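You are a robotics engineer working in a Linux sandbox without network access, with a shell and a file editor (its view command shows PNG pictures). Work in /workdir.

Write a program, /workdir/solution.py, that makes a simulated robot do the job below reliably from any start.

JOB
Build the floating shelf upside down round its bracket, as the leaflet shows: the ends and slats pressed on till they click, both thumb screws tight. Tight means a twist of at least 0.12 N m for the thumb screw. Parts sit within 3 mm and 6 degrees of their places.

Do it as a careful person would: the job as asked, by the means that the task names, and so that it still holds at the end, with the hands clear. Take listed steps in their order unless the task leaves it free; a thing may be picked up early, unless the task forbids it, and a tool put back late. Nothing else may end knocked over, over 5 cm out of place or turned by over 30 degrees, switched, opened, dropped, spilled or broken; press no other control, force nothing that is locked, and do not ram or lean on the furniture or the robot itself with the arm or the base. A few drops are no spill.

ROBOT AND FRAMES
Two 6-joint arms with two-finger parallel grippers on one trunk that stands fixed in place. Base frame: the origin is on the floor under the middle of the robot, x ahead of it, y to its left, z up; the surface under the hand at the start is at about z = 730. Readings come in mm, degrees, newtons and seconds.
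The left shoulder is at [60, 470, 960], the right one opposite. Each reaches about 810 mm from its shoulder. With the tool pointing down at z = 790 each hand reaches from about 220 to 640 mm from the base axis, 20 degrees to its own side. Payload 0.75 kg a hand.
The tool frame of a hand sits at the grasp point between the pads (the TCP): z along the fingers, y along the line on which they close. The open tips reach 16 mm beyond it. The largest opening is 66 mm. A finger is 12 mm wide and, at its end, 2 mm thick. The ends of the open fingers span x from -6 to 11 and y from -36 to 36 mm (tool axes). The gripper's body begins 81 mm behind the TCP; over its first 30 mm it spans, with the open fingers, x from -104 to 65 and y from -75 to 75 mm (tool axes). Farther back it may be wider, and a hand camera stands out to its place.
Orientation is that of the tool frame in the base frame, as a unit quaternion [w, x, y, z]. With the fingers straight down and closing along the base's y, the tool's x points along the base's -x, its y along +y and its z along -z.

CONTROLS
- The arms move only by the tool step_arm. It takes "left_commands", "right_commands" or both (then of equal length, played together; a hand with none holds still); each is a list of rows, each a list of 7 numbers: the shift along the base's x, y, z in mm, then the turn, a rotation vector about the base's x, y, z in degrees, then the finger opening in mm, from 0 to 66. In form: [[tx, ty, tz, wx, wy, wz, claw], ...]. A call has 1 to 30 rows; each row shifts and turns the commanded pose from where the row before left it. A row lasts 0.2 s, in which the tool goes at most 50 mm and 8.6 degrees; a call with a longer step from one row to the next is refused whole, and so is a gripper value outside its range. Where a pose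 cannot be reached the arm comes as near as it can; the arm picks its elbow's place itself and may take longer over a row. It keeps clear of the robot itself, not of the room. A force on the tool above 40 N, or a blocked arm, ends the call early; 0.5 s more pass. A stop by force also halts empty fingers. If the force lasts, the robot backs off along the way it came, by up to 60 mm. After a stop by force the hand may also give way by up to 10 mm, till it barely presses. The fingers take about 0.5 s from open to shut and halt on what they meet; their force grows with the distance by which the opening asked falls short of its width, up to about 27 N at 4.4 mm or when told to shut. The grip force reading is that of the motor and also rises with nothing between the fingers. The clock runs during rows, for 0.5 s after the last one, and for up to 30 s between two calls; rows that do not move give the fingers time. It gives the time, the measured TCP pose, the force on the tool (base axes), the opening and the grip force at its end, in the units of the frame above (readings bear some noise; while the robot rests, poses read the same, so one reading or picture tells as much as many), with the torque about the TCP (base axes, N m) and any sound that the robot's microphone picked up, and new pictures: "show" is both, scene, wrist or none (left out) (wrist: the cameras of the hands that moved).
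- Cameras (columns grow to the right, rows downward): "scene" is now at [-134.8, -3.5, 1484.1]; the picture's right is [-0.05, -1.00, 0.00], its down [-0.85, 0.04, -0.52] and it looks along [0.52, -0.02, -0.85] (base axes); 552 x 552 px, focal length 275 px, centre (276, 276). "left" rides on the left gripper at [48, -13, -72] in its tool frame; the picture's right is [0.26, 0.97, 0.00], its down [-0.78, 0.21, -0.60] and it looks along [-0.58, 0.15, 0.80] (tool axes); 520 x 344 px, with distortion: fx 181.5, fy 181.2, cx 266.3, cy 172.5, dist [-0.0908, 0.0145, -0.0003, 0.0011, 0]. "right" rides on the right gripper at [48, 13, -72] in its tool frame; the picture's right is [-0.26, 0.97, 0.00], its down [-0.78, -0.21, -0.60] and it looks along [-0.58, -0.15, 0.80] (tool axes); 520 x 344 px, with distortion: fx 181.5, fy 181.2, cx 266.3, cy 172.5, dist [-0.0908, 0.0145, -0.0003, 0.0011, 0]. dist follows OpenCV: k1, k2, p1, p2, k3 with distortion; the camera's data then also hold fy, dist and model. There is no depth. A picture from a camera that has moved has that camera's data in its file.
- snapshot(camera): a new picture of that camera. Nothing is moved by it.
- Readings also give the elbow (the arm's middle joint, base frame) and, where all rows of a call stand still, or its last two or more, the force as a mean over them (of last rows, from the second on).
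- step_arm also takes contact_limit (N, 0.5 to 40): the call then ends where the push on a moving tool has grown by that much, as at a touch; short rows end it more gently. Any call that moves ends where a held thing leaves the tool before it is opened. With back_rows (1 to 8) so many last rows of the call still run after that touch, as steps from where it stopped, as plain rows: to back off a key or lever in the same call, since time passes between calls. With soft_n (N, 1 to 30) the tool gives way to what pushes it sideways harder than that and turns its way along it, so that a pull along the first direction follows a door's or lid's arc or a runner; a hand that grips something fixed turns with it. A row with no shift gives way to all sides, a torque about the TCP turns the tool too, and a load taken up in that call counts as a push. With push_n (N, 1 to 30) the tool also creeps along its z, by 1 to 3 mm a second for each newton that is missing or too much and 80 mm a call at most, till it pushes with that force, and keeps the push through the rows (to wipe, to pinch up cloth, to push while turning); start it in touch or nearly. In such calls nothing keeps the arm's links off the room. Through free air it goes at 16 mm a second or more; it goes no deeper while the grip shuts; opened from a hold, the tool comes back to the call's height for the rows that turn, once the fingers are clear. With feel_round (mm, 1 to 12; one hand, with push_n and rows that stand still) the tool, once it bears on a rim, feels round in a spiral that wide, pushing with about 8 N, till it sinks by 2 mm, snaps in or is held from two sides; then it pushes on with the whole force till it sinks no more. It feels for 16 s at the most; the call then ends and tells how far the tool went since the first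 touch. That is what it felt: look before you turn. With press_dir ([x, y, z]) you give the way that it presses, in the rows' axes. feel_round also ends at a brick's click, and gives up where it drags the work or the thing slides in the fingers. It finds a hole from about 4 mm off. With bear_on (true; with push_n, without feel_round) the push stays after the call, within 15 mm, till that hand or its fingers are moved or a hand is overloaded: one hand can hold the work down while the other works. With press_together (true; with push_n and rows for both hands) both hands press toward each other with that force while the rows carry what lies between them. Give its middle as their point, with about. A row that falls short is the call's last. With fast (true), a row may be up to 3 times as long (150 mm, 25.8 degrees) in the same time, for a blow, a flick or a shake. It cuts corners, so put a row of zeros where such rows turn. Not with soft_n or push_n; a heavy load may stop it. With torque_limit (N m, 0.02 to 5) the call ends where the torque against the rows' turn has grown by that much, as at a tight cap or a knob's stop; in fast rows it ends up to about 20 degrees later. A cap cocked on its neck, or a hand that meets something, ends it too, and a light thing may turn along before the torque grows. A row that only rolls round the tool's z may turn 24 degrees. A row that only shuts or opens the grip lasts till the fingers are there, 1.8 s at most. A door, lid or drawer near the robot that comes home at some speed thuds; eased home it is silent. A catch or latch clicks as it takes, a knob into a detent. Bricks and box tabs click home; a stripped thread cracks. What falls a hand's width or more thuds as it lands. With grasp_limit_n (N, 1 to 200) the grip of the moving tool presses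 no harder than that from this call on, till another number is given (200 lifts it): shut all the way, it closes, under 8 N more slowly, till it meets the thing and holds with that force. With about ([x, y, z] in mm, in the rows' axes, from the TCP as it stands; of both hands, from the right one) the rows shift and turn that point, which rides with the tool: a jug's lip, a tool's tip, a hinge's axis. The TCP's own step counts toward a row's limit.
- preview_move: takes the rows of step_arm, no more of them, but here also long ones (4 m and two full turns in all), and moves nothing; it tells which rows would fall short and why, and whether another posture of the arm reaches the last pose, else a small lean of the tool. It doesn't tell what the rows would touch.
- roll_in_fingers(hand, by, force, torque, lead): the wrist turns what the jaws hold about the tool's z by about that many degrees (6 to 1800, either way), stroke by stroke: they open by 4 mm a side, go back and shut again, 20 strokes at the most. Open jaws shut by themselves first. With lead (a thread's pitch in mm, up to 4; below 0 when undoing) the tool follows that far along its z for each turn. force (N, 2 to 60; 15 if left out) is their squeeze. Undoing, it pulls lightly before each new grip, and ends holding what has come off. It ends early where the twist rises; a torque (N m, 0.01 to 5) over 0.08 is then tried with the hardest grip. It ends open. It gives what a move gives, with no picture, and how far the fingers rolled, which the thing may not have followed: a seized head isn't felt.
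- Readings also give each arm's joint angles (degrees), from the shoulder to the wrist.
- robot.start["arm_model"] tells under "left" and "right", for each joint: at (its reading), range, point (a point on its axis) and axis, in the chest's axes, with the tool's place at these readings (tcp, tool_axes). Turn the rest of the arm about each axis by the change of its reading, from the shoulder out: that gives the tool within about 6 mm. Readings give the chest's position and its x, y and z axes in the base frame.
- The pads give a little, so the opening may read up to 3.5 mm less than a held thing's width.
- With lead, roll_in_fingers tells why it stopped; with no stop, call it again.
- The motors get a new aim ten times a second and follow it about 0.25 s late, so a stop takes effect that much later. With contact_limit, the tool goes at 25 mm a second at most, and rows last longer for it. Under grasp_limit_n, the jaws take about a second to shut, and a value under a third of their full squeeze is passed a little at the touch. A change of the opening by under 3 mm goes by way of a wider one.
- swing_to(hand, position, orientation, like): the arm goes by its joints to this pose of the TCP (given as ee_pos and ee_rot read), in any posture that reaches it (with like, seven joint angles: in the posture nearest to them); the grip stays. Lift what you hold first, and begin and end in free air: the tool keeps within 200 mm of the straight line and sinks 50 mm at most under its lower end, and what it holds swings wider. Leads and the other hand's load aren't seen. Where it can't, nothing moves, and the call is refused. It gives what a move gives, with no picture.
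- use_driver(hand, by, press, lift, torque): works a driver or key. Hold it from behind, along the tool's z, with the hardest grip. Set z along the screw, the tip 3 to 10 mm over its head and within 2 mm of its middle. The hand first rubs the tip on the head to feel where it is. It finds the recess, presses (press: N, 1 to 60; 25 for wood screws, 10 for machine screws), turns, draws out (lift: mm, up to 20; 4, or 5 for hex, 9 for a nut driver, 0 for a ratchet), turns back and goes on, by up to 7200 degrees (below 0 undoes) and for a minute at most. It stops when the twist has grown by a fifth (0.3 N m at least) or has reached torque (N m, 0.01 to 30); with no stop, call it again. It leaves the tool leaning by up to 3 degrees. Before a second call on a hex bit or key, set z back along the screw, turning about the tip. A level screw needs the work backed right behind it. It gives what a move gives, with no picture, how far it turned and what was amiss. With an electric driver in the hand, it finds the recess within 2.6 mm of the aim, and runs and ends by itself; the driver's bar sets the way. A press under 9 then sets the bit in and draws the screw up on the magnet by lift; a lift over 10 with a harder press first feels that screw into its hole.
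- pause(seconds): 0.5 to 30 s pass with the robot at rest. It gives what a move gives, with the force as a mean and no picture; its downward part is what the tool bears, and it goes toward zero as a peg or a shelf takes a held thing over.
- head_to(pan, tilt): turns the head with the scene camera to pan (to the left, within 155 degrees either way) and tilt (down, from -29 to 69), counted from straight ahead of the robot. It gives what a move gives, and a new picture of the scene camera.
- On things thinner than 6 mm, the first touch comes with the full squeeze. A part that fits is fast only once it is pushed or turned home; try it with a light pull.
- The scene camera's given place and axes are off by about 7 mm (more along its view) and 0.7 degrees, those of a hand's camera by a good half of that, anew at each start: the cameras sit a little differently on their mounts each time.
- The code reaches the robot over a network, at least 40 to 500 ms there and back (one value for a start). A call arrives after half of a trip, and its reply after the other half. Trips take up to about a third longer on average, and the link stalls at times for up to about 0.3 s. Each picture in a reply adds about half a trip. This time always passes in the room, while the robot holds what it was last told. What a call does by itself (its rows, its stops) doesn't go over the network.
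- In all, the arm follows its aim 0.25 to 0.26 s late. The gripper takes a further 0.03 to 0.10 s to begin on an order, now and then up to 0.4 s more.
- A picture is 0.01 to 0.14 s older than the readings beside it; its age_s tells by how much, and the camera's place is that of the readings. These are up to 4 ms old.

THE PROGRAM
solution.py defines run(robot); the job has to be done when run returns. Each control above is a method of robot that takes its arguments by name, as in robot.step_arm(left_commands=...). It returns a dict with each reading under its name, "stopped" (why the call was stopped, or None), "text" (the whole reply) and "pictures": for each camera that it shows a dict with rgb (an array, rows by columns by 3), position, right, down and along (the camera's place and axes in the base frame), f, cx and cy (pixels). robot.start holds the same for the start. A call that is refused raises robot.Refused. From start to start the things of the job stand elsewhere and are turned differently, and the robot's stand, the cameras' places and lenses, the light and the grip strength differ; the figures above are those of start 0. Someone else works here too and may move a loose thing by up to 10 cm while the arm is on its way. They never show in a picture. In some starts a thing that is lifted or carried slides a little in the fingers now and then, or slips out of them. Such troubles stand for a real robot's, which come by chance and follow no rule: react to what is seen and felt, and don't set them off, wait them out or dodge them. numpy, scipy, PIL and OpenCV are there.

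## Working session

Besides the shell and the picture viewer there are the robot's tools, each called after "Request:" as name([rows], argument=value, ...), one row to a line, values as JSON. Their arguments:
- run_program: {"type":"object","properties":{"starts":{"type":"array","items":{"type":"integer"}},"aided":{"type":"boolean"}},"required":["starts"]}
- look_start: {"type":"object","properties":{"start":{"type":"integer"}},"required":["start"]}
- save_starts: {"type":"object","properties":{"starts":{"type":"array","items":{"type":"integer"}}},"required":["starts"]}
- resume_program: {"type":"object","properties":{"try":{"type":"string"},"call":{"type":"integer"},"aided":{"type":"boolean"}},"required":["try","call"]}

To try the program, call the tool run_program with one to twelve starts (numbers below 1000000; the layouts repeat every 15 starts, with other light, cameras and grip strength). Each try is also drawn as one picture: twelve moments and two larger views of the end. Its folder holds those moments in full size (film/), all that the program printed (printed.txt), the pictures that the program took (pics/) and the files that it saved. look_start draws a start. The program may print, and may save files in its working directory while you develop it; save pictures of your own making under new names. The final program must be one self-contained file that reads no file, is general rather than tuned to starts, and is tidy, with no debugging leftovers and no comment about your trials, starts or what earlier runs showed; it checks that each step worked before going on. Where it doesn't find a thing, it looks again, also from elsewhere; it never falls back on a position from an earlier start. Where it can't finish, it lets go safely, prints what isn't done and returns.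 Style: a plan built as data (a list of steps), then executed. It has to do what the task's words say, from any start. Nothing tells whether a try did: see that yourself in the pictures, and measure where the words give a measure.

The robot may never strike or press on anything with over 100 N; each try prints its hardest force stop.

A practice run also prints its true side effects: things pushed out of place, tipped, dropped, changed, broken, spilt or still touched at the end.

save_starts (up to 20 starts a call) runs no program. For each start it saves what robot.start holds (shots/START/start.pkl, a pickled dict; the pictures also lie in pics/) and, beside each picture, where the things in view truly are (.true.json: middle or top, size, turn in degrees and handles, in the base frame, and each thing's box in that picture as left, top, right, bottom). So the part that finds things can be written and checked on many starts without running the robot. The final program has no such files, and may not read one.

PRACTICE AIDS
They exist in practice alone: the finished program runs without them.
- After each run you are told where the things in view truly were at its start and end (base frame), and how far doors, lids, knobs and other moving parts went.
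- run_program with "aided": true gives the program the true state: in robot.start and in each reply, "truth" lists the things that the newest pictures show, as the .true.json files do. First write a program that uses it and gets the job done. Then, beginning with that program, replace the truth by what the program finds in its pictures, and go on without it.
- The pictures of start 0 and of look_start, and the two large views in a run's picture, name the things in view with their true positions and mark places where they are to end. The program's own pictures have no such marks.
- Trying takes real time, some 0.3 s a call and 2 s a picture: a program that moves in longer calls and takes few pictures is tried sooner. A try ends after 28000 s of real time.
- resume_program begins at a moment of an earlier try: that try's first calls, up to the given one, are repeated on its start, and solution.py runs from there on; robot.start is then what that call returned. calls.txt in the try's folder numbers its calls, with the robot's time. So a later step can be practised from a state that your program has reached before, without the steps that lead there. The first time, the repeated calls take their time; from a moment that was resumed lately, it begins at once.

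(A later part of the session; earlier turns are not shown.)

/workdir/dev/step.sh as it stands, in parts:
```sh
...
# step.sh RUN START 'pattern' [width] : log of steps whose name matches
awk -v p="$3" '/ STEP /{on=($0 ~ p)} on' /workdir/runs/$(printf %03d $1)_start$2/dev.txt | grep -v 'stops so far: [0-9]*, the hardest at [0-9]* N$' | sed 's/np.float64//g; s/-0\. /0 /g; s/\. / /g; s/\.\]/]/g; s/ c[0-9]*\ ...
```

```bash
cd /workdir; grep -n 'screw' runs/048_start232/dev.txt | awk -F'[][ ]' '$2<1150' | cut -c1-230 | sed 's/np.float64//g' | head -50; for d in runs/04[3-7]_start*; do s=${d##*start}; if [ $((s%15)) = 7 ]; then echo $d; grep -h 'LEG thumb\|TROUBLE.*screw' $d/dev.txt | cut -c1-150; fi; done
```

```text
36:[94 c64] screw [640.14 286.55 766.] [(0.72, 0, None), (0.69, 4, None), (0.69, 4, None), (0.69, 5, None), (0.69, 4, None), (0.67, 5, None), (0.63, 3, None)]
40:[114 c71] screw [650.14 -568.45 814.] [(0.21, 0, None), (0.17, 2, None), (0.04, 170, None), (0.1, 107, None), (0.11, 119, None), (0.1, 110, None), (0.1, 120, None)]
47:[151 c86] screw [642.64 231.55 754.] [(0.12, 0, None), (0.5, 31, None), (0.51, 93, None), (0.49, 136, None), (0.52, 142, None), (0.45, 78, None), (0.41, 90, None)]
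342:[957 c622] STEP put the right thumb screw in
343:[957 c622] LEG thumb screw 6.62 left Stop [1. 0. 38. -22. 164. 3.] [472.02 43.68 773.] -65.72
344:[966 c624]  look 173 l 0.1s [-0.3 0.7 -0.5 -0.1 -0.1 0.1] P0.98/5 B0.37/112 thumb screw:0.81/29[-1.7 0.2 0. 0. 0. -0.1] E[-3.7 -4.5 0.1] t0.0/0
345:[968 c626]  look 174 l 0.1s [-0.3 -0.5 0.1 0.1 0. -0.1] P0.00/0 B0.45/59 thumb screw:0.68/34[-0.7 -0.4 0. 0. 0. 0.] E[-4.4 -4.9 0.1] t0.0/0
346:[970 c628]  look 175 l 0.1s [-0. -0.1 0.4 0. 0.1 -0.] P0.00/0 B0.47/75 thumb screw:0.64/43[-0.1 0.1 0. 0. 0. -0.] E[-4.5 -4.8 0.1] t0.0/0
347:[974 c631] at thumb screw [1.54 0.45 -0.31 -0.04 0.07 -0.07]
349:[980 c635]  look 176 l 0.1s [-0. -0. -0.5 -0. 0. 0.1] P0.00/0 B0.51/120 thumb screw:0.67/41[1.1 0.4 -0.3 -0.4 2. -0.2] E[-4.3 -3.8 -0.4] t2.3/1
350:[983 c637]  look 177 l 0.2s [0. 0. 0.4 0.2 -0.2 0.2] P0.70/138 B0.43/254 panel:0.70/138[0. 0.4 0. 0. 0. 0.1] E[-9.1 -2.6 0.] t0.0/0 thumb screw:0.89/41[0.1 0.2 -0.1 0. -0.2 0.1] E[-6.9 -2.3 -0.6] t0.3/2
351:[986 c639]  look 178 l 0.2s [-0. 0.3 -0.1 0.1 -0.1 0.1] P0.75/135 B0.39/228 panel:0.75/135[-0.5 0.3 0. 0. 0. -0.1] E[-9.5 -2.3 0.] t0.0/0 thumb screw:0.92/41[0.2 0.1 -0. 0.1 -0.4 0.] E[-6.9 -2.3 -1.] t0.1/2
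352:[987 c641]  look 179 l 0.2s [0. 0.1 -0. 0. -0. 0.] P0.76/136 B0.43/223 panel:0.76/136[0.2 0.1 0. 0. 0. -0.1] E[-9.3 -2.3 0.] t0.0/0 thumb screw:0.91/41[0. 0. -0.1 -0. -0. 0.] E[-6.2 -2.1 -1.2] t0.3/2
359:[999 c649]  look 180 l 0.2s [0.1 0.2 0.1 0.1 0. 0.1] P0.80/131 B0.43/217 thumb screw:0.92/36[0.1 -0. -0.1 -0.1 0. 0.] E[-6.1 -2.7 -1.3] t0.4/2
362:[1008 c657]  look 182 l 0.2s [-0.1 -0. -0.2 -0. -0.1 -0.] P0.69/162 B0.61/182 thumb screw:0.87/38[0. -0.1 0.4 1.2 0.7 -0.] E[-6.8 -2.8 -2.1] t1.4/0
363:[1008 c657] FINAL thumb screw [0.03 -0.1 0.41 1.22 0.72 -0.] high 0.68 ((0.8749500526704511), 38)
364:[1008 c657] LEG thumb screw 37.15 right Passing [-0. 1. 38. -148. 86. 20.] [450.11 -174.37 787.] -5.57
365:[1021 c659]  look 183 l 0.1s [-0. 0.5 -0.2 -0.1 -0. 0.] P0.75/12 B0.44/133 thumb screw:0.56/26[0.2 1. 0.1 1.5 0.8 1.4] E[-15.9 -6.5 13.2] t142.9/42
366:[1024 c661]  look 184 l 0.1s [-0. -0.4 0.1 0. -0. -0.] P0.00/0 B0.60/57 thumb screw:0.38/24[-1.2 0.1 0.5 -0. -0. -0.] E[-14.9 -5.7 13.4] t142.9/42
367:[1026 c663]  look 185 l 0.1s [-0.2 0.1 0.2 0. 0. 0.] P0.00/0 B0.47/56 thumb screw:0.46/23[0.1 0.2 -0.1 -0. -0. -0.] E[-15.2 -5.6 13.4] t142.9/42
368:[1026 c664]  look 186 l 0.1s [-0. 0. 0. 0. 0. 0.] P0.00/0 B0.48/56 thumb screw:0.52/23[0.2 0.1 -0.3 0. -0.1 -0.] E[-15.9 -5.7 13.5] t142.8/42
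369:[1035 c673] at thumb screw [-2.77 1.03 -0.96 -0.12 -0.11 -0.41]
371:[1041 c677] TROUBLE put the right thumb screw in the fingers missed the thumb screw 
377:[1065 c691] STEP put the right thumb screw in
378:[1065 c691] LEG thumb screw 39.43 right Passing [0. -1. 38. 83. 144. -11.] [449.99 -174.63 787.] -5.32
379:[1086 c695]  look 190 l 0.1s [0.1 0.6 -0.1 -0.1 -0. 0.] P0.99/6 B0.38/137 thumb screw:0.66/24[1.1 1.4 -0.9 2.5 0.7 2.3] E[-16.7 -5.8 13.4] t142.4/42
380:[1089 c697]  look 191 l 0.1s [0.1 -0.3 0.3 0. 0. -0.] P0.00/0 B0.39/107 thumb screw:0.51/26[0.2 -0.1 -0.1 -0.1 -0. -0.1] E[-16.8 -6. 13.4] t142.4/42
381:[1089 c697] TROUBLE put the right thumb screw in there is no room for the fingers round the thumb screw 
387:[1108 c708] STEP put the right thumb screw in
388:[1108 c708] LEG thumb screw 2.41 right Stop [0. -2. 38. -127. 97. 32.] [449.91 -174.29 787.] -5.34
389:[1115 c710]  look 195 r 0.1s [-0.5 -0.4 0.5 0.3 -0.1 0.1] P0.81/237 B0.83/225 thumb screw:0.88/26[-0.5 0.8 1.1 1.2 0.6 -0.1] E[-5.2 -2.3 -1.] t2.8/0
390:[1117 c712]  look 196 r 0.1s [-0.6 -0.4 -0.5 -0. -0. -0.] P0.81/159 B0.89/111 thumb screw:0.86/38[-0.1 0.3 0.1 0.2 0. 0.] E[-4.8 -1.7 -0.9] t3.0/0
391:[1119 c714]  look 197 r 0.1s [-0. -0.1 0. -0. 0.1 -0.] P0.81/146 B0.87/104 thumb screw:0.85/47[0.2 -0. 0.1 0.1 -0. -0.] E[-5. -1.8 -0.8] t3.1/0
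392:[1124 c717] at thumb screw [-0.14 -0.49 0.33 0.43 -0.23 -0.2]
395:[1130 c721]  look 198 r 0.1s [-1. -0.9 0.3 0.2 -0.1 -0.1] P0.82/105 B0.84/112 thumb screw:0.73/45[-0.4 1.4 0. -2.6 0. 0.1] E[-4.2 0.8 -0.8] t1.1/1
396:[1133 c723]  look 199 r 0.2s [-0.2 -0.2 -0.3 0.2 0. -0.] P0.85/100 B0.77/215 panel:0.85/100[-1.5 -0.9 0. 0. 0. -0.1] E[-7.3 -2.7 0.] t0.0/0 thumb screw:0.79/44[-0. -0. -0.1 0. 0.1 -0.1] E[-11. 0.7 -0.1] t0.6/1
397:[1136 c725]  look 200 r 0.2s [-0. 0.4 0.3 0.1 -0. 0.] P0.86/102 B0.80/217 panel:0.86/102[-0.3 -0.2 0. 0. 0. -0.1] E[-7.6 -2.8 0.] t0.0/0 thumb screw:0.78/45[-0.1 0.1 -0. 0.1 0. -0.] E[-11.8 0.9 -0.4] t0.5/1
398:[1138 c727]  look 201 r 0.2s [0.1 0. 0.3 0. -0.1 0.] P0.87/95 B0.80/212 panel:0.87/95[-0.1 -0.2 0. 0. 0. -0.1] E[-7.7 -3.1 0.] t0.0/0 thumb screw:0.73/44[0.3 0. 0. 0.1 -0.4 -0.] E[-11.5 0.8 -1.2] t0.1/2
runs/043_start37
[2273 c1117] LEG thumb screw 6.88 left Stop [-1. -1. 38. -77. 134. 19.] [465.48 48.21 773.] -62.64
[2342 c1152] LEG thumb screw 2.07 right Stop [1. -1. 38. -141. 81. 35.] [455.28 -169.93 787.] -2.08
[2565 c1260] LEG thumb screw 27.05 left Stop [-4. -4. 39. -160. -66. -21.] [454.26 49.84 787.] -121.65
runs/045_start2002
[895 c563] LEG thumb screw 6.24 left Stop [1. 0. 38. -22. 164. 3.] [477.49 41.62 773.] -62.75
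[945 c598] LEG thumb screw 1.94 right Stop [1. -1. 38. -141. 81. 35.] [465.99 -176.32 787.] -2.75
[1116 c705] LEG thumb screw 30.10 left Stop [-8. 0. 32. 175. -0. 44.] [474.51 43.23 787.] -3.40
[1306 c816] TROUBLE tighten the left thumb screw the fingers missed the thumb screw 
[1362 c847] TROUBLE tighten the left thumb screw the fingers missed the thumb screw 
[1412 c874] TROUBLE tighten the left thumb screw the fingers missed the thumb screw 
[1462 c902] TROUBLE tighten the left thumb screw the fingers missed the thumb screw 
[1510 c929] TROUBLE tighten the left thumb screw the fingers missed the thumb screw 
[1560 c956] TROUBLE tighten the left thumb screw the fingers missed the thumb screw 
[1613 c985] TROUBLE tighten the left thumb screw the fingers missed the thumb screw 
[1666 c1015] TROUBLE tighten the left thumb screw the fingers missed the thumb screw 
runs/046_start2002
[364 c226] LEG thumb screw 4.80 left Stop [-2. -0. 40. -20. 151. 5.] [635.7 197.99 743.] -61.67
[991 c659] LEG thumb screw 7.73 left Stop [1. 0. 41. -43. 160. 6.] [482.51 49.57 773.] -63.15
[1036 c692] LEG thumb screw 2.00 right Stop [1. -1. 38. -141. 81. 35.] [470.25 -169.54 787.] -3.09
[1211 c797] LEG thumb screw 34.63 left Stop [-2. -2. 38. 166. 69. 0.] [478.7 48.19 787.] -64.40
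[1270 c825] TROUBLE put the left thumb screw in the left arm was stopped: it does not reach 
[1322 c853] LEG thumb screw 1.34 left Stop [-0. -1. 38. 148. 86. -20.] [479.59 49.44 787.] 85.38
[1334 c856] TROUBLE put the left thumb screw in the thumb screw is not where it was 
[1401 c890] TROUBLE put the left thumb screw in no hand can bring the thumb screw to its place 
[1451 c914] TROUBLE put the left thumb screw in no hand can bring the thumb screw to its place 
[1512 c939] TROUBLE put the left thumb screw in no hand can bring the thumb screw to its place 
[1581 c966] TROUBLE put the left thumb screw in no hand can bring the thumb screw to its place 
[1673 c1007] TROUBLE put the left thumb screw in no hand can bring the thumb screw to its place 
[1766 c1047] TROUBLE put the left thumb screw in no hand can bring the thumb screw to its place 
runs/046_start3757
[934 c592] LEG thumb screw 6.23 left Stop [1. 0. 38. -22. 164. 3.] [465.45 32.88 773.] -61.50
[981 c627] LEG thumb screw 1.92 right Stop [1. -1. 38. -141. 81. 35.] [459.98 -185.96 787.] -1.56
[1007 c642] TROUBLE put the right thumb screw in the right arm was stopped: stopped in row 1 (right hand): the held thing left the tool; the commanded
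[1062 c667] LEG thumb screw 17.91 right Passing [-1. 0. 38. -178. 0. 23.] [459.37 -186.42 787.] 118.49
[1295 c794] LEG thumb screw 4.23 left Stop [1. -0. 41. 0. 165. -0.] [462.17 23.34 787.] -62.65
[1398 c862] TROUBLE tighten the left thumb screw the fingers missed the thumb screw 
[1453 c893] TROUBLE tighten the left thumb screw the fingers missed the thumb screw 
[1504 c919] TROUBLE tighten the left thumb screw the fingers missed the thumb screw 
[1552 c946] TROUBLE tighten the left thumb screw the fingers missed the thumb screw 
[1598 c972] TROUBLE tighten the left thumb screw the fingers missed the thumb screw 
[1647 c997] TROUBLE tighten the left thumb screw the fingers missed the thumb screw 
[1697 c1022] TROUBLE tighten the left thumb screw the fingers missed the thumb screw 
[1745 c1048] TROUBLE tighten the left thumb screw the fingers missed the thumb screw 
runs/047_start202
[1166 c725] LEG thumb screw 6.55 left Stop [1. 0. 38. -22. 164. 3.] [468.59 48.22 773.] -63.79
[1213 c759] LEG thumb screw 2.07 right Stop [1. -1. 38. -141. 81. 35.] [453.83 -170.25 787.] -3.05
[1380 c860] LEG thumb screw 26.59 left Stop [-6. 0. 36. 178. -0. 23.] [462.89 51.3 787.] -34.19
runs/047_start217
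[1310 c669] LEG thumb screw 6.27 left Stop [1. 0. 38. -22. 164. 3.] [459.19 34.39 773.] -62.57
[1338 c683] TROUBLE put the right thumb screw in the left arm was stopped: stopped in row 1 (left hand): the held thing left the tool; the commanded p
[1596 c791] TROUBLE find the parts not found: thumb screw 
[1803 c881] TROUBLE find the parts not found: thumb screw 
[2052 c985] TROUBLE find the parts not found: thumb screw 
[2254 c1069] TROUBLE find the parts not found: thumb screw 
[2461 c1157] TROUBLE find the parts not found: thumb screw 
[2707 c1258] TROUBLE find the parts not found: thumb screw 
[2940 c1356] TROUBLE find the parts not found: thumb screw 
[3188 c1459] TROUBLE find the parts not found: thumb screw 
```

```bash
cd /workdir; cat src/i1_*
```

```text
# ---------------------------------------------------------------- finding things anywhere on the bench

BINS, NEAREST_X, OTHER_KIT_Y = 12, 212.0, -462.0
SCREW_LEANS = [UPRIGHT, HEADLONG] + [turn(Z, way) @ turn(Y, lean) for lean in (20, 42, 66, 94, 120)
                                     for way in range(0, 360, 45)]
SURVEYED = (-250, 260, -440, 470, 0, 0)
DIRECTIONS = np.float32(IN_THE_AIR[:300, :3, 2])
KNOB, BRASS = np.array([0, 0, 25.5]), np.float32([-0.8, 1.8, -1])
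PALE = (0.85, 9)
SHADES = {RIB: PALE, SPAR: PALE, END: (0, 0.65), SLAT: (0, 0.8), DRILLED: (0, 0.8)}


def resting(shape, face, level=0.0):
    """The pose of a shape that rests on a face, with its middle over the origin."""
    points = carry(face, shape.corners)
    low, high = points.min(0), points.max(0)
    return shift(*-(low + high)[:2] / 2, level - low[2]) @ face


def upright_enough(shape, places):
    """The bracket is not taken to lie on its back."""
    return tilt(places) < (105 if shape is BRACKET else 181)


def evenly(owners, count):
    """Picks some of the points on a shape's edges, a long edge counting for little more than a short one."""
    worth = np.cumsum(1 / (1 + np.bincount(owners)[owners] * EDGE_STEP / (2 * EDGE_WORTH)))
    return np.searchsorted(worth, (np.arange(count) + 0.5) * worth[-1] / count)


@functools.cache
def probes(shape):
    """Points on a shape's edges, the steps along those edges, and which are seen from each direction."""
    chosen = evenly(shape.owners, 80)
    seen = [~shape.hides(3000 * way, shape.points[chosen]) for way in DIRECTIONS]
    return np.float32(shape.points[chosen]), np.float32(shape.steps[chosen]), np.array(seen)


def top_marks(shape, place, count=56):
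    """Points on a shape's upper level edges, and the headings of those edges."""
    points, steps = carry(place, shape.points), shape.steps @ place[:3, :3].T
    eye = carry(inverse(place), place[:3, 3] + (1, 2, 5000))
    keep = (abs(steps[:, 2]) < 0.3) & ~shape.hides(eye, carry(inverse(place), points + Z), 0.5)
    chosen = np.flatnonzero(keep)[evenly(shape.owners[keep], count)]
    return points[chosen], np.degrees(np.arctan2(steps[chosen, 1], steps[chosen, 0]))


def stray_edges(view):
    """Which pixels are free of the fingers, and the edges in them that no known body accounts for."""
    free = np.ones(view.rgb.shape[:2], np.uint8)
    for finger in view.fingers:
        for hull in FINGER.hulls:
            outline_pixels = cv2.convexHull(view.pixels(carry(finger.pose, hull)).clip(-2000, 2000).astype(np.int32))
            cv2.fillConvexPoly(free, outline_pixels, 0)
    free = cv2.erode(free, np.ones((7, 7), np.uint8))
    along_x, along_y, scale = view.slopes
    slopes = np.stack([along_x, along_y], -1) * scale[..., None, None]
    edges = cv2.Canny(*np.int16(1000 * np.moveaxis(slopes, -1, 0)), 12, 24, L2gradient=True) * free
    for marks in gather([view], None, 1, 3):
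        for pixel in marks.pixels.round().astype(int):
            cv2.circle(edges, tuple(pixel), 2, 0, -1)
    rows, columns = np.nonzero(edges)
    slopes, pixels = slopes[rows, columns], np.c_[columns, rows]
    normals = unit(slopes[np.arange(len(slopes)), norm(slopes).argmax(1)])
    contrast = (slopes ** 2).sum((1, 2))
    return free, view.rays(pixels), view.rays(pixels + normals[:, ::-1] * (-1, 1)), contrast / (contrast + 0.045 ** 2)


def edge_cells(here, near, strength, size):
    """A grid that holds, for each heading, the edges that run from some places toward places near them."""
    cells, found = here.round().astype(int), np.zeros((*size, BINS), np.float32)
    inside = ((cells >= 0) & (cells < size)).all(1)
    headings = np.arctan2(*(near - here).T[::-1])[inside] / np.pi * BINS
    for rounded in (np.floor, np.ceil):
        np.maximum.at(found, (*cells[inside].T, rounded(headings).astype(int) % BINS), strength[inside])
    return cv2.dilate(found, np.ones((3, 3), np.uint8))


def against_clutter(cells):
    """By how many percent the edges of a grid stand out from those round them, with the heading first."""
    percent = 100 * cv2.GaussianBlur(cells, (0, 0), 0.7) - 70 * cv2.blur(cells, (15, 15))
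    return np.ascontiguousarray(np.moveaxis(percent.round(), 2, 0), np.int8)


class Traces:
    """The stray edges of a view, on a picture without distortion."""

    SIZE, LENS = np.array([700, 460]), np.array([[180, 0, 350], [0, 180, 230], [0, 0, 1.0]])

    def __init__(self, view, rays, beside, strength):
        self.eye, self.lens = view.pose[:3, 3], self.LENS @ view.pose[:3, :3].T
        here, near = ((r @ self.lens.T)[:, :2] / (r @ self.lens[2])[:, None] for r in (rays, beside))
        self.field = against_clutter(edge_cells(here, near, strength, self.SIZE))
        self.field[:, [0, -1]] = self.field[:, :, [0, -1]] = 0
        canvas = np.zeros(self.SIZE[::-1], np.uint8)
        canvas[tuple(here[strength > 0.15].round().clip(0, self.SIZE - 1).astype(int).T[::-1])] = 1
        ends = cv2.HoughLinesP(canvas, 1, np.radians(0.5), 15, minLineLength=20, maxLineGap=5)
        ends = np.zeros((0, 2, 2)) if ends is None else ends.reshape(-1, 2, 2)
        self.segments = np.dstack([ends, np.ones((len(ends), 2))]) @ np.linalg.inv(self.lens).T

    def score(self, points, steps):
        """How strongly an edge runs along each step, at each point."""
        (x, y, z), (dx, dy, dz) = (np.moveaxis(np.float32(a) @ np.float32(self.lens.T), -1, 0)
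                                   for a in (points - np.float32(self.eye), steps))
        x, y = x / np.maximum(z, 1), y / np.maximum(z, 1)
        ways = (np.arctan2(dy - y * dz, dx - x * dz) * (BINS / np.pi) + (BINS + 0.5)).astype(np.int32) % BINS
        x, y = ((a + 0.5).clip(0, size - 1).astype(np.int32) for a, size in zip((x, y), self.SIZE))
        return self.field[ways, x, y] * np.float32(0.01)


class Chart:
    """What some views show, laid out on level planes over an area (x0, x1, y0, y1)."""

    def __init__(self, views, area, step):
        self.views, self.step, self.layers = views, step, {}
        self.grid = np.stack(np.meshgrid(np.arange(*area[:2], step), np.arange(*area[2:], step), indexing="ij"), -1)
        self.edges = [stray_edges(view) for view in views]

    def lay_out(self, view, image, z):
        points = carry(inverse(view.pose), np.dstack([self.grid, np.full(self.grid.shape[:2], z)]))
        pixels = np.where(points[..., 2:] > 0.3 * norm(points)[..., None], view.project(points), -9)
        return cv2.remap(image.astype(np.float32), pixels.astype(np.float32), None, cv2.INTER_LINEAR)

    def worth(self, z):
        """How much each view counts at each place: nothing behind the fingers, and little far away."""
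        result = [self.lay_out(view, free, z) / (1 + (norm(self.grid - view.pose[:2, 3]) / (view.pose[2, 3] - z)) ** 4)
                  for view, (free, *_) in zip(self.views, self.edges)]
        return result / (sum(result) + 0.3 * np.max(result, 0) + 0.05)

    def weights(self):
        return self.worth(BOARD_Z + 20)

    def layer(self, z):
        """For each heading, how well the views agree that an edge runs at this height."""
        z = 3 * round(z / 3)
        if z not in self.layers:
            total = np.zeros((*self.grid.shape[:2], BINS), np.float32)
            for view, weight, (_, rays, beside, strength) in zip(self.views, self.weights, self.edges):
                eye = view.pose[:3, 3]
                here, near = [eye[:2] + r[:, :2] * (z - eye[2]) / np.minimum(r[:, 2:], -0.01) for r in (rays, beside)]
                here, near = (here - self.grid[0, 0]) / self.step, (near - self.grid[0, 0]) / self.step
                total += edge_cells(here, near, strength, total.shape[:2]) * weight[..., None]
            self.layers[z] = against_clutter(total)
        return self.layers[z]

    def peaks(self, scores, count):
        tops = (scores == cv2.dilate(scores, np.ones((7, 7), np.uint8))) & (scores > 0)
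        return [tuple(cell) for cell in np.argwhere(tops)[np.argsort(-scores[tops])[:count]]]

    def matches(self, shape, place, angles, allowed, count):
        """The best scores and poses for a shape that is turned about the vertical and shifted."""
        points, headings = top_marks(shape, place)
        layers, size = [self.layer(z) for z in points[:, 2]], np.array(allowed.shape)
        best, turned = np.zeros(size, np.int16), np.zeros(size)
        first, last = np.argwhere(allowed).min(0), np.argwhere(allowed).max(0) + 1
        for angle in angles:
            total = np.zeros(size, np.int16)
            offsets = (carry(turn(Z, angle), points)[:, :2] / self.step).round().astype(int)
            lows, highs = np.maximum(-offsets, first), np.minimum(size - offsets, last)
            ways = ((headings + angle) / 180 * BINS).round().astype(int) % BINS
            for layer, way, (i, j), (a, b), (c, d) in zip(layers, ways, offsets.tolist(), lows.tolist(), highs.tolist()):
                if c > a and d > b:
                    total[a:c, b:d] += layer[way, a + i:c + i, b + j:d + j]
            turned[total > best] = angle
            np.maximum(best, total, out=best)
        best = np.float32(best * allowed / (100 * len(points)))
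        return [(best[cell], shift(*self.grid[cell]) @ turn(Z, turned[cell]) @ place) for cell in self.peaks(best, count)]

    def traces(self):
        return [Traces(view, *edges[1:]) for view, edges in zip(self.views, self.edges)]

    def traces_near(self, point):
        return sorted(self.traces, key=lambda traces: norm(traces.eye - point))[:4]

    def lines(self):
        """The ends of the straight stray edges on which the views agree best, at any slope."""
        heights, shares, found = np.arange(TABLE_Z + 3, TABLE_Z + 110, 3), np.linspace(0, 1, 12)[:, None], []
        for own in self.traces:
            for rays in own.segments[(own.segments[..., 2] < -0.2 * norm(own.segments)).all(1)]:
                first, last = (own.eye + ray * ((heights - own.eye[2]) / ray[2])[:, None] for ray in rays)
                spans, middle = (last - first[:, None]).reshape(-1, 1, 3), (first[8] + last[8]) / 2
                if (middle[:2] > self.grid[0, 0]).all() and (middle[:2] < self.grid[-1, -1]).all():
                    points = np.repeat(first, len(last), 0)[:, None] + spans * shares
                    scores = sum(other.score(points, spans).mean(1) for other in self.traces_near(middle) if other is not own)
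                    scores *= abs(unit(spans[:, 0])[:, 2]) < 0.8
                    best = scores.argmax()
                    found.append((scores[best] * min(norm(spans[best, 0]), 90) ** 0.5, points[best, [0, -1]]))
        lines = []
        for _, ends in sorted(found, key=lambda line: -line[0]):
            if len(lines) < 80 and all(norm(np.cross(ends - a, unit(b - a))).max() > 4 for a, b in lines):
                lines.append(ends)
        return lines

    def rate(self, shape, places):
        """How well the stray edges bear out a shape in each of a stack of poses."""
        (points, steps, seen), axes = probes(shape), np.float32(places).transpose(0, 2, 1)
        points, steps, scores = points @ axes[:, :3, :3] + axes[:, None, 3, :3], steps @ axes[:, :3, :3], []
        for traces in self.traces_near(points[0].mean(0)):
            ways = np.einsum("nij,nj->ni", axes[:, :3, :3], np.float32(traces.eye) - axes[:, 3, :3])
            shown = seen[(ways @ DIRECTIONS.T).argmax(1)]
            scores.append((traces.score(points, steps) * shown).sum(1) / (shown.sum(1) + 4))
        return (np.mean(scores, 0) - 0.3 * np.std(scores, 0)) * (points[..., 2].min(1) > TABLE_Z - 4)

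    def tumbled(self, shape, lines, count):
        """The best scores and poses, at any tilt, for a shape that has a long edge along one of some lines."""
        random, found, axis = np.random.default_rng(0), [], np.eye(3)[np.argmax(shape.high - shape.low)]
        spots = shape.points[(norm(shape.edges[:, 1] - shape.edges[:, 0])[shape.owners] > 30) & (abs(shape.steps @ axis) > 1)]
        jolts = np.r_[np.where(axis, 4, 1.2), np.where(axis, 3, 200 / np.ptp(shape.corners @ axis))]
        for first, last in lines:
            senses = Rotation.concatenate([Rotation.align_vectors(way, axis)[0] for way in (last - first, first - last)])
            turns = senses[np.arange(10000) % 2] * Rotation.from_rotvec(np.outer(random.uniform(0, 2 * np.pi, 10000), axis))
            places = poses(turns, (first + last) / 2 - turns.apply(random.choice(spots, len(turns))))
            for size in (1.5, 1.5, 1, 1, 0.5):
                places = places[np.argsort(-self.rate(shape, places) * upright_enough(shape, places))[:30]]
                steps = random.normal(size=(900, 6)) * jolts * size
                places = np.r_[places, np.repeat(places, 30, 0) @ poses(Rotation.from_rotvec(steps[:, 3:], True), steps[:, :3])]
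            found.append((self.rate(shape, places[:1])[0], places[0]))
        return sorted(found, key=lambda match: -match[0])[:count]

    def brass(self, count):
        """The best scores and places for a brass knob."""
        heights, found = np.arange(TABLE_Z + 6, TABLE_Z + 92, 6), []
        tints = [np.log(cv2.GaussianBlur(view.rgb.astype(np.float32), (0, 0), 1) + 8) @ BRASS for view in self.views]
        for z in heights:
            total = 0
            for view, tint, weight in zip(self.views, tints, self.worth(z)):
                tint = cv2.GaussianBlur(self.lay_out(view, tint, z), (0, 0), 4 / self.step)
                spots = cv2.morphologyEx(tint, cv2.MORPH_TOPHAT, np.ones((int(34 / self.step) | 1,) * 2, np.uint8))
                round_it = np.zeros((int(44 / self.step) | 1,) * 2, np.uint8)
                cv2.circle(round_it, (len(round_it) // 2,) * 2, len(round_it) // 2, 1)
                total = total + weight * np.minimum(spots, tint - cv2.dilate(tint, round_it)).clip(0, 0.3)
            found.append(total)
        best, level = np.max(found, 0).astype(np.float32), np.argmax(found, 0)
        best[level == len(heights) - 1] = 0
        return [(best[cell], np.r_[self.grid[cell], heights[level[cell]]]) for cell in self.peaks(best, count)]


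def floor_under(bench, spots):
    """The height of the table, the board or the panel under each of some spots."""
    result = np.full(spots.shape[:-1], TABLE_Z)
    for body, top in ((bench.board, 0), (bench.panel, 10)):
        local = carry(inverse(body.pose), np.concatenate([spots, result[..., None]], -1))
        result[(abs(local[..., :2]) < body.shape.high[:2]).all(-1) & body.found] = BOARD_Z + top
    return result


def overlap(part, others):
    """The share of a part's outline that lies well inside other things. A screw may stand in a hole."""
    points = carry(part.pose, part.shape.points[part.shape.points[:, 2] > (20 if part.shape is SCREW else -1)])
    inside = [other.shape.clearance(carry(inverse(other.pose), points)) < -2.5 for other in others]
    near = [other.shape not in (BOARD, PANEL, BRACKET) and norm(other.middle - part.middle) < 12 for other in others]
    return max(np.any([points[:, 2] < TABLE_Z - 4, *inside], 0).mean(), any(near))


def nearest_views(views, part, count=5):
    points = carry(part.pose, part.shape.points[::9]) * (1, 1, 0) + (part.middle[2] + 22) * Z
    seeing = [view for view in views if view.sees(points, border=12).mean() > 0.3]
    return sorted(seeing, key=lambda view: norm(view.pose[:3, 3] - part.middle))[:count]


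def try_out(views, part, spread):
    """Fits a part that the views do not yet hold, and tells how well they bear it out."""
    views = [copy.copy(view) for view in views]
    for view in views:
        view.bodies = [*view.bodies, part]
    Fit(views, [part], {part.link: part.level_spread(*spread)}).seek(rounds=4, tries=400).refine()
    share, count = agreement(views, part)
    return share * count / (count + 8)


def wrong_shade(views, part):
    """By how much a part, against the whole picture, is too light or too dark for its kind. A slat is pale underneath."""
    top = max((carry(part.pose, hull) for hull in part.shape.hulls), key=lambda hull: np.ptp(hull, axis=0).max())
    points, misses = (top + 2 * top.mean(0)) / 3, []
    for view in views:
        columns, rows = view.pixels(points).round().clip(0, view.size - 1).astype(int).T
        ratio = np.median(view.rgb[rows, columns].mean(1)) / np.percentile(view.rgb.mean(2), 70)
        underside = part.shape in SLATS and carry(inverse(part.pose), view.pose[:3, 3])[2] < 3
        misses.append(abs(ratio - np.clip(ratio, *PALE if underside else SHADES.get(part.shape, (0, 9)))))
    return np.median(misses)


def assembly(bench):
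    """The shape of the panel with all that is seated on it."""
    placed = [(PANEL, np.eye(4))] + [(part.shape, part.link.value) for part in bench.kit if part.seat is not None]
    return Shape(lines=[edge for shape, place in placed for edge in carry(place, shape.edges)],
                 hulls=[carry(place, hull) for shape, place in placed for hull in shape.hulls])


def may_have_tumbled(bench, part):
    """Whether a part was lost, or was sought in vain before."""
    return part is not bench.panel and (part.seen_before or bench.searches > 0)


def resting_guesses(bench, chart, kind):
    """Fitted poses in which a missing part may rest on a face, as parts, each with its score."""
    shape = assembly(bench) if kind is bench.panel else kind.shape
    count, floor, matches = len(bench.missing(kind.name)), floor_under(bench, chart.grid), []
    for face, level in RESTS[kind.shape]:
        allowed = (abs(floor - level) < (13 if level > BOARD_Z + 10 else 1)) & (chart.grid[..., 0] > NEAREST_X)
        if allowed.any() and (face is not HEADLONG or may_have_tumbled(bench, kind)):
            whole_turn = face is FLAT or kind.shape in (BRACKET, PANEL)
            angles = range(0, 360 if whole_turn else 180, 2 if np.ptp(shape.corners) > 200 else 4)
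            matches += chart.matches(shape, resting(shape, face, level), angles, allowed, count + 2)
    matches.sort(key=lambda match: -match[0])
    for match, place in matches[:2 * count + 2] + [(0.3, part.pose) for part in bench.missing(kind.name) if part.seen_before]:
        part = Part(kind.name, shape, place)
        if views := nearest_views(chart.views, part):
            at_rest, place, height = try_out(views, part, (2, 2)), part.pose, part.middle[2]
            free = try_out(views, part, (1, 1, 2.5, 3))
            if kind is bench.panel or free < at_rest + 0.1 or abs(part.middle[2] - height) < 2.5:
                part.put(place)
            score = (at_rest + free) / 2 + match - 0.4 - wrong_shade(views, part)
            NOTE('rest', kind.name, match, at_rest, free, score, part.middle, tilt(part.pose))
            yield score, part


def tumbled_guesses(bench, chart, kind):
    """Fitted poses at any tilt for a missing part, also with its outline the other way up."""
    shape, middle = kind.shape, (kind.shape.low + kind.shape.high) / 2
    lines = [ends for ends in chart.lines if (abs(carry(inverse(bench.board.pose), ends.mean(0)) + 25 * X) < (210, 430, 99)).all()]
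    for _, place in chart.tumbled(shape, lines[:20], len(bench.missing(kind.name)) + 2):
        for face in (UPRIGHT, HEADLONG):
            part = Part(kind.name, shape, place @ shift(*middle) @ face @ shift(*-middle))
            if upright_enough(shape, part.pose) and (views := nearest_views(chart.views, part)):
                try_out(views, part, (3, 1.5, 3, 2))
                score = try_out(views, part, (1, 1, 1, 1)) + 0.5 * chart.rate(shape, part.pose[None])[0] - 0.22
                NOTE('tumb', kind.name, _, score, part.middle, tilt(part.pose))
                on_edge = shape in SLATS and 30 < tilt(part.pose) < 150
                yield score - wrong_shade(views, part) - 0.04 * (tilt(part.pose) > 120) - 0.1 * on_edge, part


def guesses(bench, chart, kind):
    """Where a missing part may be."""
    found = list(resting_guesses(bench, chart, kind))
    if may_have_tumbled(bench, kind):
        found += tumbled_guesses(bench, chart, kind)
    return [(score + 0.1 * (kind.shape is DRILLED), part) for score, part in found]


def enough(bench):
    """The score at which a part counts as found. It is lower after searches in vain."""
    return max(0.5 - 0.04 * bench.searches, 0.38)


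def chart_of(bench, views, area):
    """A chart of what the views show besides the things that are known."""
    for view in views:
        view.bodies = [body for body in bench.bodies if not isinstance(body.on, Arm)] + view.fingers
    return Chart(views, area, 2.5)


def find_parts(bench, views, area):
    """Takes up the missing parts that the views show well, and gives names and places that are in doubt."""
    doubts = []
    for shapes in ((PANEL,), (BRACKET, DRILLED, SLAT, SPAR), (END, RIB)):
        kinds = {part.name: part for part in bench.missing() if part.shape in shapes}
        chart = chart_of(bench, views, area.clip(*surveyed_area(bench).reshape(2, 2).T.repeat(2, 1))) if kinds else None
        found = [guess for kind in kinds.values() for guess in guesses(bench, chart, kind)]
        for score, guess in sorted(found, key=lambda guess: -guess[0]):
            if bench.missing(guess.name) and overlap(guess, bench.bodies) < 0.1:
                if score > enough(bench) - 0.17 * (guess.name == "panel"):
                    bench.missing(guess.name)[0].put(guess.pose)
                    say('found', guess.name, score, guess.middle, tilt(guess.pose))
                elif score > 0.25:
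                    doubts.append((guess.name, guess.middle))
    if bench.missing("thumb screw"):
        doubts += [("thumb screw", knob) for knob in knobs(bench, chart_of(bench, views, area))[:6]]
    return doubts


def knobs(bench, chart):
    """The places of brass things that are neither a known screw nor a bush, the likeliest first."""
    known = [carry(part.pose, KNOB) for part in bench.parts if part.shape is SCREW]
    known += [carry(part.pose, (x, 0, 6)) for part in bench.parts if part.shape is DRILLED and not part.fast for x in ARMS]
    return [knob for tint, knob in chart.brass(12) if carry(inverse(bench.board.pose), knob)[1] > OTHER_KIT_Y
            and tint > 0.05 and all(norm((knob - place)[:2]) > 16 for place in known)]


def misplaced(bench, screw):
    """How much speaks against a pose of a screw.

    Its shank goes only into a bush or the block. Unless it stands on end, it rests on its knob and its tip.
    """
    shank, points = carry(screw.pose, np.outer(range(5, 20), Z)), carry(screw.pose, SCREW.corners)
    depths = [body.shape.clearance(carry(inverse(body.pose), shank)) for body in bench.bodies if body is not bench.block]
    pierces = np.min([shank[:, 2] - TABLE_Z, *depths]) < -1.5 and not hole_near(bench, shank[0])
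    gaps = np.min([points[:, 2] - TABLE_Z, *(body.shape.clearance(carry(inverse(body.pose), points)) for body in bench.bodies)], 0)
    knob, tip = ((gaps[chosen].min() - 2).clip(0, 4) for chosen in (norm(SCREW.corners[:, :2]) > 5, SCREW.corners[:, 2] < 1))
    adrift = (knob + tip * (tilt(screw.pose) < 80)) * (8 < tilt(screw.pose) < 172)
    return overlap(screw, bench.bodies) + 0.25 * pierces + 0.025 * adrift + 0.03 * max(TABLE_Z - 1 - points[:, 2].min(), 0)


def screw_guesses(bench, views, knob):
    """Fitted poses for a screw with its knob at a place, as parts, each with its score.

    It is likeliest to stand in a hole, and else to stand upright. A bush is of brass too, but lies lower.
    """
    trials = [Part("thumb screw", SCREW, shift(*knob) @ lean @ shift(*-KNOB)) for lean in [UPRIGHT, *SCREW_LEANS]]
    upright, hole = trials.pop(0), hole_near(bench, knob)
    if hole:
        sunk = Part("thumb screw", SCREW)
        sunk.put(standing_in(hole), hole.base)
        yield try_out(views, sunk, (1.5, 0, 2.5 if hole.base is bench.panel else 1)) + 0.1, sunk
        if hole.base is bench.panel and knob[2] < standing_in(hole)[2, 3] + hole.depth + 6:
            return
    yield try_out(views, upright, (2.5, 0, 6)) + 0.05 - misplaced(bench, upright), upright
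    trials = [trial for trial in trials if carry(trial.pose, SCREW.corners)[:, 2].min() > TABLE_Z - 8]
    trials.sort(key=lambda trial: -try_out(views, trial, (2, 8, 5, 8)) + misplaced(bench, trial))
    for trial in trials[:6]:
        yield try_out(views, trial, (1, 4, 1.5, 4)) - misplaced(bench, trial), trial


def find_screw(bench, views, point):
    """Takes up a screw that some close views show near a point."""
    for knob in knobs(bench, chart_of(bench, views, around(point, 60)))[:1]:
        found = list(screw_guesses(bench, views, knob))
        say('screw', knob, [(round(float(score), 2), int(tilt(trial.pose)), trial.on and trial.on.name) for score, trial in found])
        score, guess = max(found, key=lambda guess: guess[0])
        if score > max(enough(bench), 0.45):
            bench.missing("thumb screw")[0].put(guess.pose, guess.on)


def surveyed_area(bench):
    points = carry(bench.board.pose, corners(SURVEYED))
    return np.c_[points.min(0), points.max(0)][:2].ravel()


def around(point, reach):
    return np.add.outer(point[:2], (-reach, reach)).ravel()
```

```bash
cd /workdir; cat dev/lib.py | head -60; sed -n 30,50p runs/048_start232/dev.txt | cut -c1-130; cat dev/fnd.py
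```

```text
import glob,pickle,sys,time,os
for _f in sorted(glob.glob('/workdir/src/*.py')): exec(compile(open(_f).read(),_f,'exec'))
np.set_printoptions(precision=2,suppress=True,linewidth=190)
def camT(pic):
    u,_,v=np.linalg.svd(np.stack([pic['right'],pic['down'],pic['along']],1)); return pose(u@v,pic['position'])
def readT(st,h):
    q=st[h+'_ee_rot']; return pose(Rotation.from_quat([*q[1:],q[0]]).as_matrix(),st[h+'_ee_pos'])
def draw(view,bodies=None,s=1.2,rot=True,text='',gamma=1):
    im=cv2.resize(np.ascontiguousarray(view.rgb[...,::-1]),None,fx=s,fy=s,interpolation=cv2.INTER_CUBIC)
    if gamma!=1: im=(255*(im/255.)**gamma).astype(np.uint8)
    for m in gather([view],bodies,2,3 if s>1.5 else 4):
        hit=(m.strength*np.exp(-.5*(m.offsets/.9)**4)).max(1)
        for p,h in zip(m.pixels,hit): cv2.circle(im,tuple(np.int32(((p+.5)*s-.5)*16)),12,(0,255,0) if h>.3 else (255,0,255),-1,cv2.LINE_AA,4)
    if rot and view.rgb.shape[0]!=view.rgb.shape[1]: im=np.ascontiguousarray(im[::-1,::-1])
    cv2.putText(im,str(text),(4,14),0,.5,(0,255,255),1)
    return im
def sheet(ims,cols,name='/workdir/pics/a.png'):
    h=max(i.shape[0] for i in ims); w=max(i.shape[1] for i in ims)
    W=np.zeros((h*((len(ims)+cols-1)//cols),w*cols,3),np.uint8)
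    for k,i in enumerate(ims): W[k//cols*h:k//cols*h+i.shape[0],k%cols*w:k%cols*w+i.shape[1]]=i
    cv2.imwrite(name,W)
def survey(s): return [e for e in pickle.load(open(glob.glob(f'/workdir/runs/00[67]_start{s}/log.pkl')[0],'rb')) if 'pic' in e]
def truths(L):
    th={}
    for e in L:
        for x in e['truth'] or []: th[(x['name'],tuple(x['centre']))]=x
    return list(th.values())
def true_bodies(th):
    B=[]
    for x in th:
        c=x['centre']; n=x['name']; z=x['foot_top_z'][0]; k=None
        if x['tilt']: continue
        if 'rib' in n: k='RIB',shift(c[0],c[1],z)@turn(Z,x['yaw']+90)
        if 'spar' in n: k='SPAR',shift(c[0],c[1],z)@turn(Z,x['yaw'])
        if 'end piece' in n: k='END',shift(c[0],c[1],z)@turn(Z,x['yaw']+90)
        if 'slat' in n: k=('DRILLED' if 'drill' in n and 'DRILLED' in globals() else 'SLAT'),shift(c[0],c[1],z)@turn(Z,x['yaw'])
        if 'panel' in n: k='PANEL',shift(c[0],c[1],z)@turn(Z,x['yaw']+90)
        if 'board' in n: k='BOARD',shift(c[0],c[1],739)@turn(Z,x['yaw']+90)
        if 'bracket' in n and 'BRACKET' in globals(): k='BRACKET',shift(c[0],c[1],z)@turn(Z,x['yaw']+90)
        if 'screw' in n and 'SCREW' in globals(): k='SCREW',shift(c[0],c[1],z)
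        if k: b=Body(globals()[k[0]],[Link(k[1])]); b.name=k[0]; B.append(b)
    return B
MOUNTS=pickle.load(open('/workdir/dev/mounts.pkl','rb'))
def hand_view(e,s,B,mount=None):
    h=e['cam']; t=Link(readT(e['state'],h)); w=e['state'][h+'_gripper_width']
    v=View(e['pic'],[t,mount or Link(MOUNTS[s,h])],B+[Body(FINGER,[t,Link(finger_pose(sd,w))],1.0) for sd in (-1,1)]); v.tool=t; v.read=t.value; v.h=h; v.q=np.delete(e['state'][h+'_joint angles'],2); return v
def ortho(v,T,ur,vr,s=4,grid=10,gamma=1,text=''):
    U,W=np.meshgrid(np.arange(ur[0],ur[1],1/s),np.arange(vr[1],vr[0],-1/s)); P=carry(inverse(v.pose)@T,np.stack([U,W,0*U],-1))
    uv=v.project(P).astype(np.float32); uv[P[...,2]<10]=-9
    im=cv2.remap(np.ascontiguousarray(v.rgb[...,::-1]),uv,None,cv2.INTER_CUBIC); im=(255*(im/255.)**gamma).astype(np.uint8)
    for u in range(int(np.ceil(ur[0]/grid))*grid,int(ur[1]),grid):
        x=int(round((u-ur[0])*s)); im[::3,x]=(255,0,0) ; 
        if u%(2*grid)==0: cv2.putText(im,str(u),(x+1,im.shape[0]-3),0,.35,(0,0,255))
    for w in range(int(np.ceil(vr[0]/grid))*grid+0,int(vr[1]),grid):
        y=min(int(round((vr[1]-w)*s)),im.shape[0]-1); im[y,::3]=(255,0,0)
        if w%(2*grid)==0: cv2.putText(im,str(w),(1,y-1),0,.35,(0,0,255))
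    cv2.putText(im,str(text),(30,12),0,.45,(0,255,255))
    return im
def plot(series,w=400,h=260,title='',xr=None,yr=None,lines=True):
    im=np.full((h,w,3),255,np.uint8); X_=np.concatenate([s[0] for s in series]); Y_=np.concatenate([s[1] for s in series])
[70 c58] found end 0.59 [540.08 157.14 757.25] 0.00
[70 c58] found rib 0.54 [398.67 274.71 757.5] 0.00
[70 c58] found rib 0.54 [372.2 170.8 757.5] 0.00
[86 c60]  look 20 l 0.1s [-0.2 0. -0.1 0.1 0. 0.1] P0.00/0 B0.34/100 
[90 c62]  look 21 l 0.1s [0.6 0. -0.8 -0.1 0. 0.] P0.87/22 B0.51/125 
[94 c64]  look 22 l 0.1s [-0.5 0.4 -0.4 0.3 -0. -0.3] P0.85/264 B0.53/260 
[94 c64] screw [640.14 286.55 766.] [(0.72, 0, None), (0.69, 4, None), (0.69, 4, None), (0.69, 5, None), (0.69, 4, None), (0.67, 5
[104 c67]  look 23 r 0.1s [-0. -0.1 0.2 0. -0. 0.1] P0.00/0 B0.61/80 
[107 c69]  look 24 r 0.1s [0.3 -0. 0.6 0. 0.1 0.] P0.00/0 B0.48/143 
[114 c71]  look 25 r 0.1s [0. 0.2 0.2 -0.1 -0. 0.] P0.74/77 B0.58/221 
[114 c71] screw [650.14 -568.45 814.] [(0.21, 0, None), (0.17, 2, None), (0.04, 170, None), (0.1, 107, None), (0.11, 119, None), (
[120 c73]  look 26 r 0.1s [-0.2 0.1 0.1 -0. 0. -0.] P0.80/90 B0.55/363 
[124 c75]  look 27 r 0.1s [0.2 0.3 0.6 0.1 0.1 -0.4] P0.69/145 B0.47/230 
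[132 c78]  look 28 r 0.1s [-0.3 -0.3 0.1 0.1 0. -0.1] P0.00/0 B0.50/182 
[141 c82]  look 29 l 0.1s [-0.5 1.1 -0.2 -0.2 -0. -0.1] P0.89/13 B0.40/86 
[144 c84]  look 30 l 0.1s [-0.4 -0.3 -0.1 0.1 -0.1 0.] P0.00/0 B0.22/110 
[151 c86]  look 31 l 0.1s [-0.1 0.4 -0.3 0. 0.1 -0.1] P0.39/2 B0.45/132 
[151 c86] screw [642.64 231.55 754.] [(0.12, 0, None), (0.5, 31, None), (0.51, 93, None), (0.49, 136, None), (0.52, 142, None), (0
[151 c86] STEP slide the panel within reach of both hands
[151 c86] targets [inf inf inf inf inf inf inf inf inf 16.8 16.5 14. 13.6 14.9 14.6 14.4 14.2 14.2 14.3]
[164 c89]  look 32 r 0.2s [0.5 0.1 -0.4 -0.2 0.1 -0.1] P0.85/387 B0.50/115 panel:0.85/387[0.4 0. 0. 0. 0. -0.6] E[-9.7 -3.3 0.] t0
import glob,re,pickle,sys,numpy as np
for d in sorted(sum([glob.glob(f'runs/{r:03d}_start*') for r in range(int(sys.argv[1]),int(sys.argv[2])+1)],[])):
    try: L=open(d+'/dev.txt').read().split('\n')
    except: continue
    begun=False; looks=[]
    for l in L:
        if 'LEG' in l: begun=True
        if (m:=re.match(r'\[(\d+) c\d+\]  look (\d+) ',l)): looks.append(int(m[2]))
        if begun and (m:=re.match(r'\[(\d+) c\d+\] found ([a-z ]+) ([\d.]+) \[(.*)\] ([\d.]+)',l)):
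            P=np.array(m[4].split(),float); T=[]
            for n in looks[-14:][::-1]:
                try: t=pickle.load(open(f'{d}/v{n:03d}.pkl','rb'))['truth'] or []
                except: continue
                T+=[x for x in t if dict(end='end piece').get(m[2],m[2]) in x['name']]
            if T:
                x=min(T,key=lambda x:np.linalg.norm(P-x['centre'])); e=np.linalg.norm(P-x['centre'])
                print(m[2].split()[-1],'BAD' if e>30 else 'ok ',m[3],'t%d/%d z%d/%d'%(float(m[5]),x['tilt'],P[2],x['centre'][2]),d[5:])
```

```bash
cd /workdir; export OMP_NUM_THREADS=1 OPENBLAS_NUM_THREADS=1; sed -n 60,90p dev/lib.py; for d in runs/04[1-8]_start*; do grep -H '] screw \[' $d/dev.txt | awk -F'[][ ]+' '$2<400' | grep -E ', (3[0-9]|4[0-9]|5[0-9]), ' | grep -E '\(0\.(4[6-9]|[5-9])' | sed 's/runs\///; s/\/dev.txt//; s/None//g; s/, )/)/g' | cut -c1-170; done | awk -F'start' '{split($2,a,":"); if (a[1]%15==3||a[1]%15==5||a[1]%15==7) print a[1]%15, $0}' | sort -n
```

```text
    im=np.full((h,w,3),255,np.uint8); X_=np.concatenate([s[0] for s in series]); Y_=np.concatenate([s[1] for s in series])
    x0,x1=xr or (X_.min(),X_.max()+1e-9); y0,y1=yr or (Y_.min(),Y_.max()+1e-9)
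    f=lambda x,y:(int(40+(x-x0)/(x1-x0)*(w-50)),int(h-20-(y-y0)/(y1-y0)*(h-40)))
    for v in np.linspace(y0,y1,5): cv2.line(im,f(x0,v),f(x1,v),(220,220,220)); cv2.putText(im,'%.2f'%v,(0,f(x0,v)[1]+3),0,.35,(0,0,0))
    for v in np.linspace(x0,x1,5): cv2.putText(im,'%.1f'%v,(f(v,y0)[0]-15,h-5),0,.35,(0,0,0))
    for k,s in enumerate(series):
        c=[(255,0,0),(0,0,255),(0,160,0),(200,0,200),(0,160,200),(100,100,100),(200,160,0),(0,0,0)][k%8]; P=[f(x,y) for x,y in zip(*s)]
        for a,b in zip(P,P[1:]):
            if lines: cv2.line(im,a,b,c,1,cv2.LINE_AA)
        for a in P: cv2.circle(im,a,2,c,-1)
    cv2.putText(im,title,(45,12),0,.45,(0,0,0)); return im
SHAPES=dict(block=BLOCK,rib=RIB,spar=SPAR,end=END,drilled=DRILLED,slat=SLAT,plain=SLAT,panel=PANEL,bracket=BRACKET,screw=SCREW,thumb=SCREW)
def say(*a): V and print('   ',*[np.round(x,2) if not isinstance(x,str) else x for x in a])
V='-v' in sys.argv
NOTE=say
def load_view(f):
    d=pickle.load(open(f,'rb')); tool=Link(d['tool']); parts=[]
    class A: link=tool
    for n,P,on in d['parts']:
        p=Part(n,SHAPES[n.split()[0]],P); parts.append(p)
        if on=='arm': p.put(P,A)
    fingers=[Body(FINGER,[tool,Link(finger_pose(s,d['width']))],1.0) for s in (-1,1)]
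    v=View(dict(rgb=d['rgb'],f=d['focal'][0],fy=d['focal'][1],cx=d['centre'][0]+.5,cy=d['centre'][1]+.5,dist=d['dist']),[tool,Link(d['mount'])],[Part('board',STOCKED if d.get('stocked') else BOARD,d['board']),Part('block',BLOCK,d.get('block',d['board']@BLOCK_PLACE))]+parts,fingers)
    v.tool=tool; v.parts=parts; v.held=next((p for p in parts if p.on),None); v.fingers=fingers; v.d=d
    return v
def zoom(v,box,s=4,bodies=None,text=''):
    im=draw(v,bodies,s=s,rot=False)[box[1]*s:box[3]*s,box[0]*s:box[2]*s]; im=np.ascontiguousarray(im[::-1,::-1]); cv2.putText(im,str(text),(4,14),0,.5,(0,255,255),1); return im

def bare_bench(board,panel):
    b=Bench.__new__(Bench); b.random=np.random.default_rng(0); b.kit=[Part(n,s) for n,s,c in KIT for _ in range(c)]; b.board=Part('board',BOARD); b.panel=b.kit[0]; b.board.put(board); b.block=Part('block',BLOCK); b.block.put(board@BLOCK_PLACE); b.panel.put(panel); b.searches=0; return b
3 043_start48:[120 c70] screw [635.99 253.34 754.] [(np.float64(0.59), 37), (np.float64(0.56), 39), (np.float64(0.56), 39), (np.float64(0.56), 40)]
3 044_start1008:[125 c70] screw [630.85 243.89 754.] [(np.float64(0.66), 38), (np.float64(0.64), 39), (np.float64(0.59), 41), (np.float64(0.55), 51)]
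3 045_start63:[102 c64] screw [650.2 226.09 754.] [(0.54, 0), (0.63, 38), (0.63, 38), (0.61, 39), (0.63, 39)]
3 046_start3003:[96 c64] screw [661.25 231.41 754.] [(0.34, 0), (0.72, 39), (0.72, 39), (0.72, 39), (0.74, 39)]
3 047_start213:[135 c70] screw [666.33 236.62 748.] [(0.41, 0), (0.58, 42), (0.55, 45), (0.55, 45), (0.49, 35), (0.49, 49), (0.47, 31)]
5 043_start50:[91 c64] screw [485.91 406.12 748.] [(np.float64(0.73), 42), (np.float64(0.72), 41), (np.float64(0.73), 42), (np.float64(0.74), 42)]
5 045_start65:[127 c71] screw [464.89 401.59 748.] [(0.29, 0), (0.69, 37), (0.67, 45), (0.69, 36), (0.7, 36)]
5 047_start215:[128 c71] screw [468.17 401.3 748.] [(-0.05, 0), (0.62, 37), (0.62, 37), (0.59, 41), (0.58, 44), (0.63, 37), (0.59, 46)]
7 042_start37:[118 c64] screw [653.21 243.1 748.] [(np.float64(0.63), 42), (np.float64(0.63), 39), (np.float64(0.64), 39), (np.float64(0.57), 13)]
7 043_start37:[239 c101] screw [647.79 242.7 748.] [(np.float64(0.6), 30), (np.float64(0.58), 34), (np.float64(0.57), 30), (np.float64(0.59), 27)]
7 045_start2002:[166 c92] screw [661.41 236.06 754.] [(0.27, 0), (0.53, 41), (0.5, 34), (0.41, 91), (0.46, 139)]
7 046_start2002:[161 c92] screw [666.98 237.68 754.] [(0.24, 0), (0.57, 20), (0.56, 23), (0.54, 26), (0.55, 39)]
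7 046_start3757:[99 c64] screw [656.95 228.47 754.] [(0.37, 0), (0.59, 48), (0.61, 43), (0.58, 5), (0.62, 3)]
7 047_start202:[98 c64] screw [656.96 232.23 748.] [(0.19, 0), (0.57, 37), (0.53, 55), (0.5, 92), (0.5, 73), (0.56, 36), (0.5, 133)]
7 047_start217:[116 c64] screw [650. 230. 748.] [(0.14, 0), (0.55, 38), (0.46, 133), (0.45, 78), (0.41, 104), (0.33, 123), (0.35, 78)]
7 048_start232:[151 c86] screw [642.64 231.55 754.] [(0.12, 0), (0.5, 31), (0.51, 93), (0.49, 136), (0.52, 142), (0.45, 78), (0.41, 90)]
```

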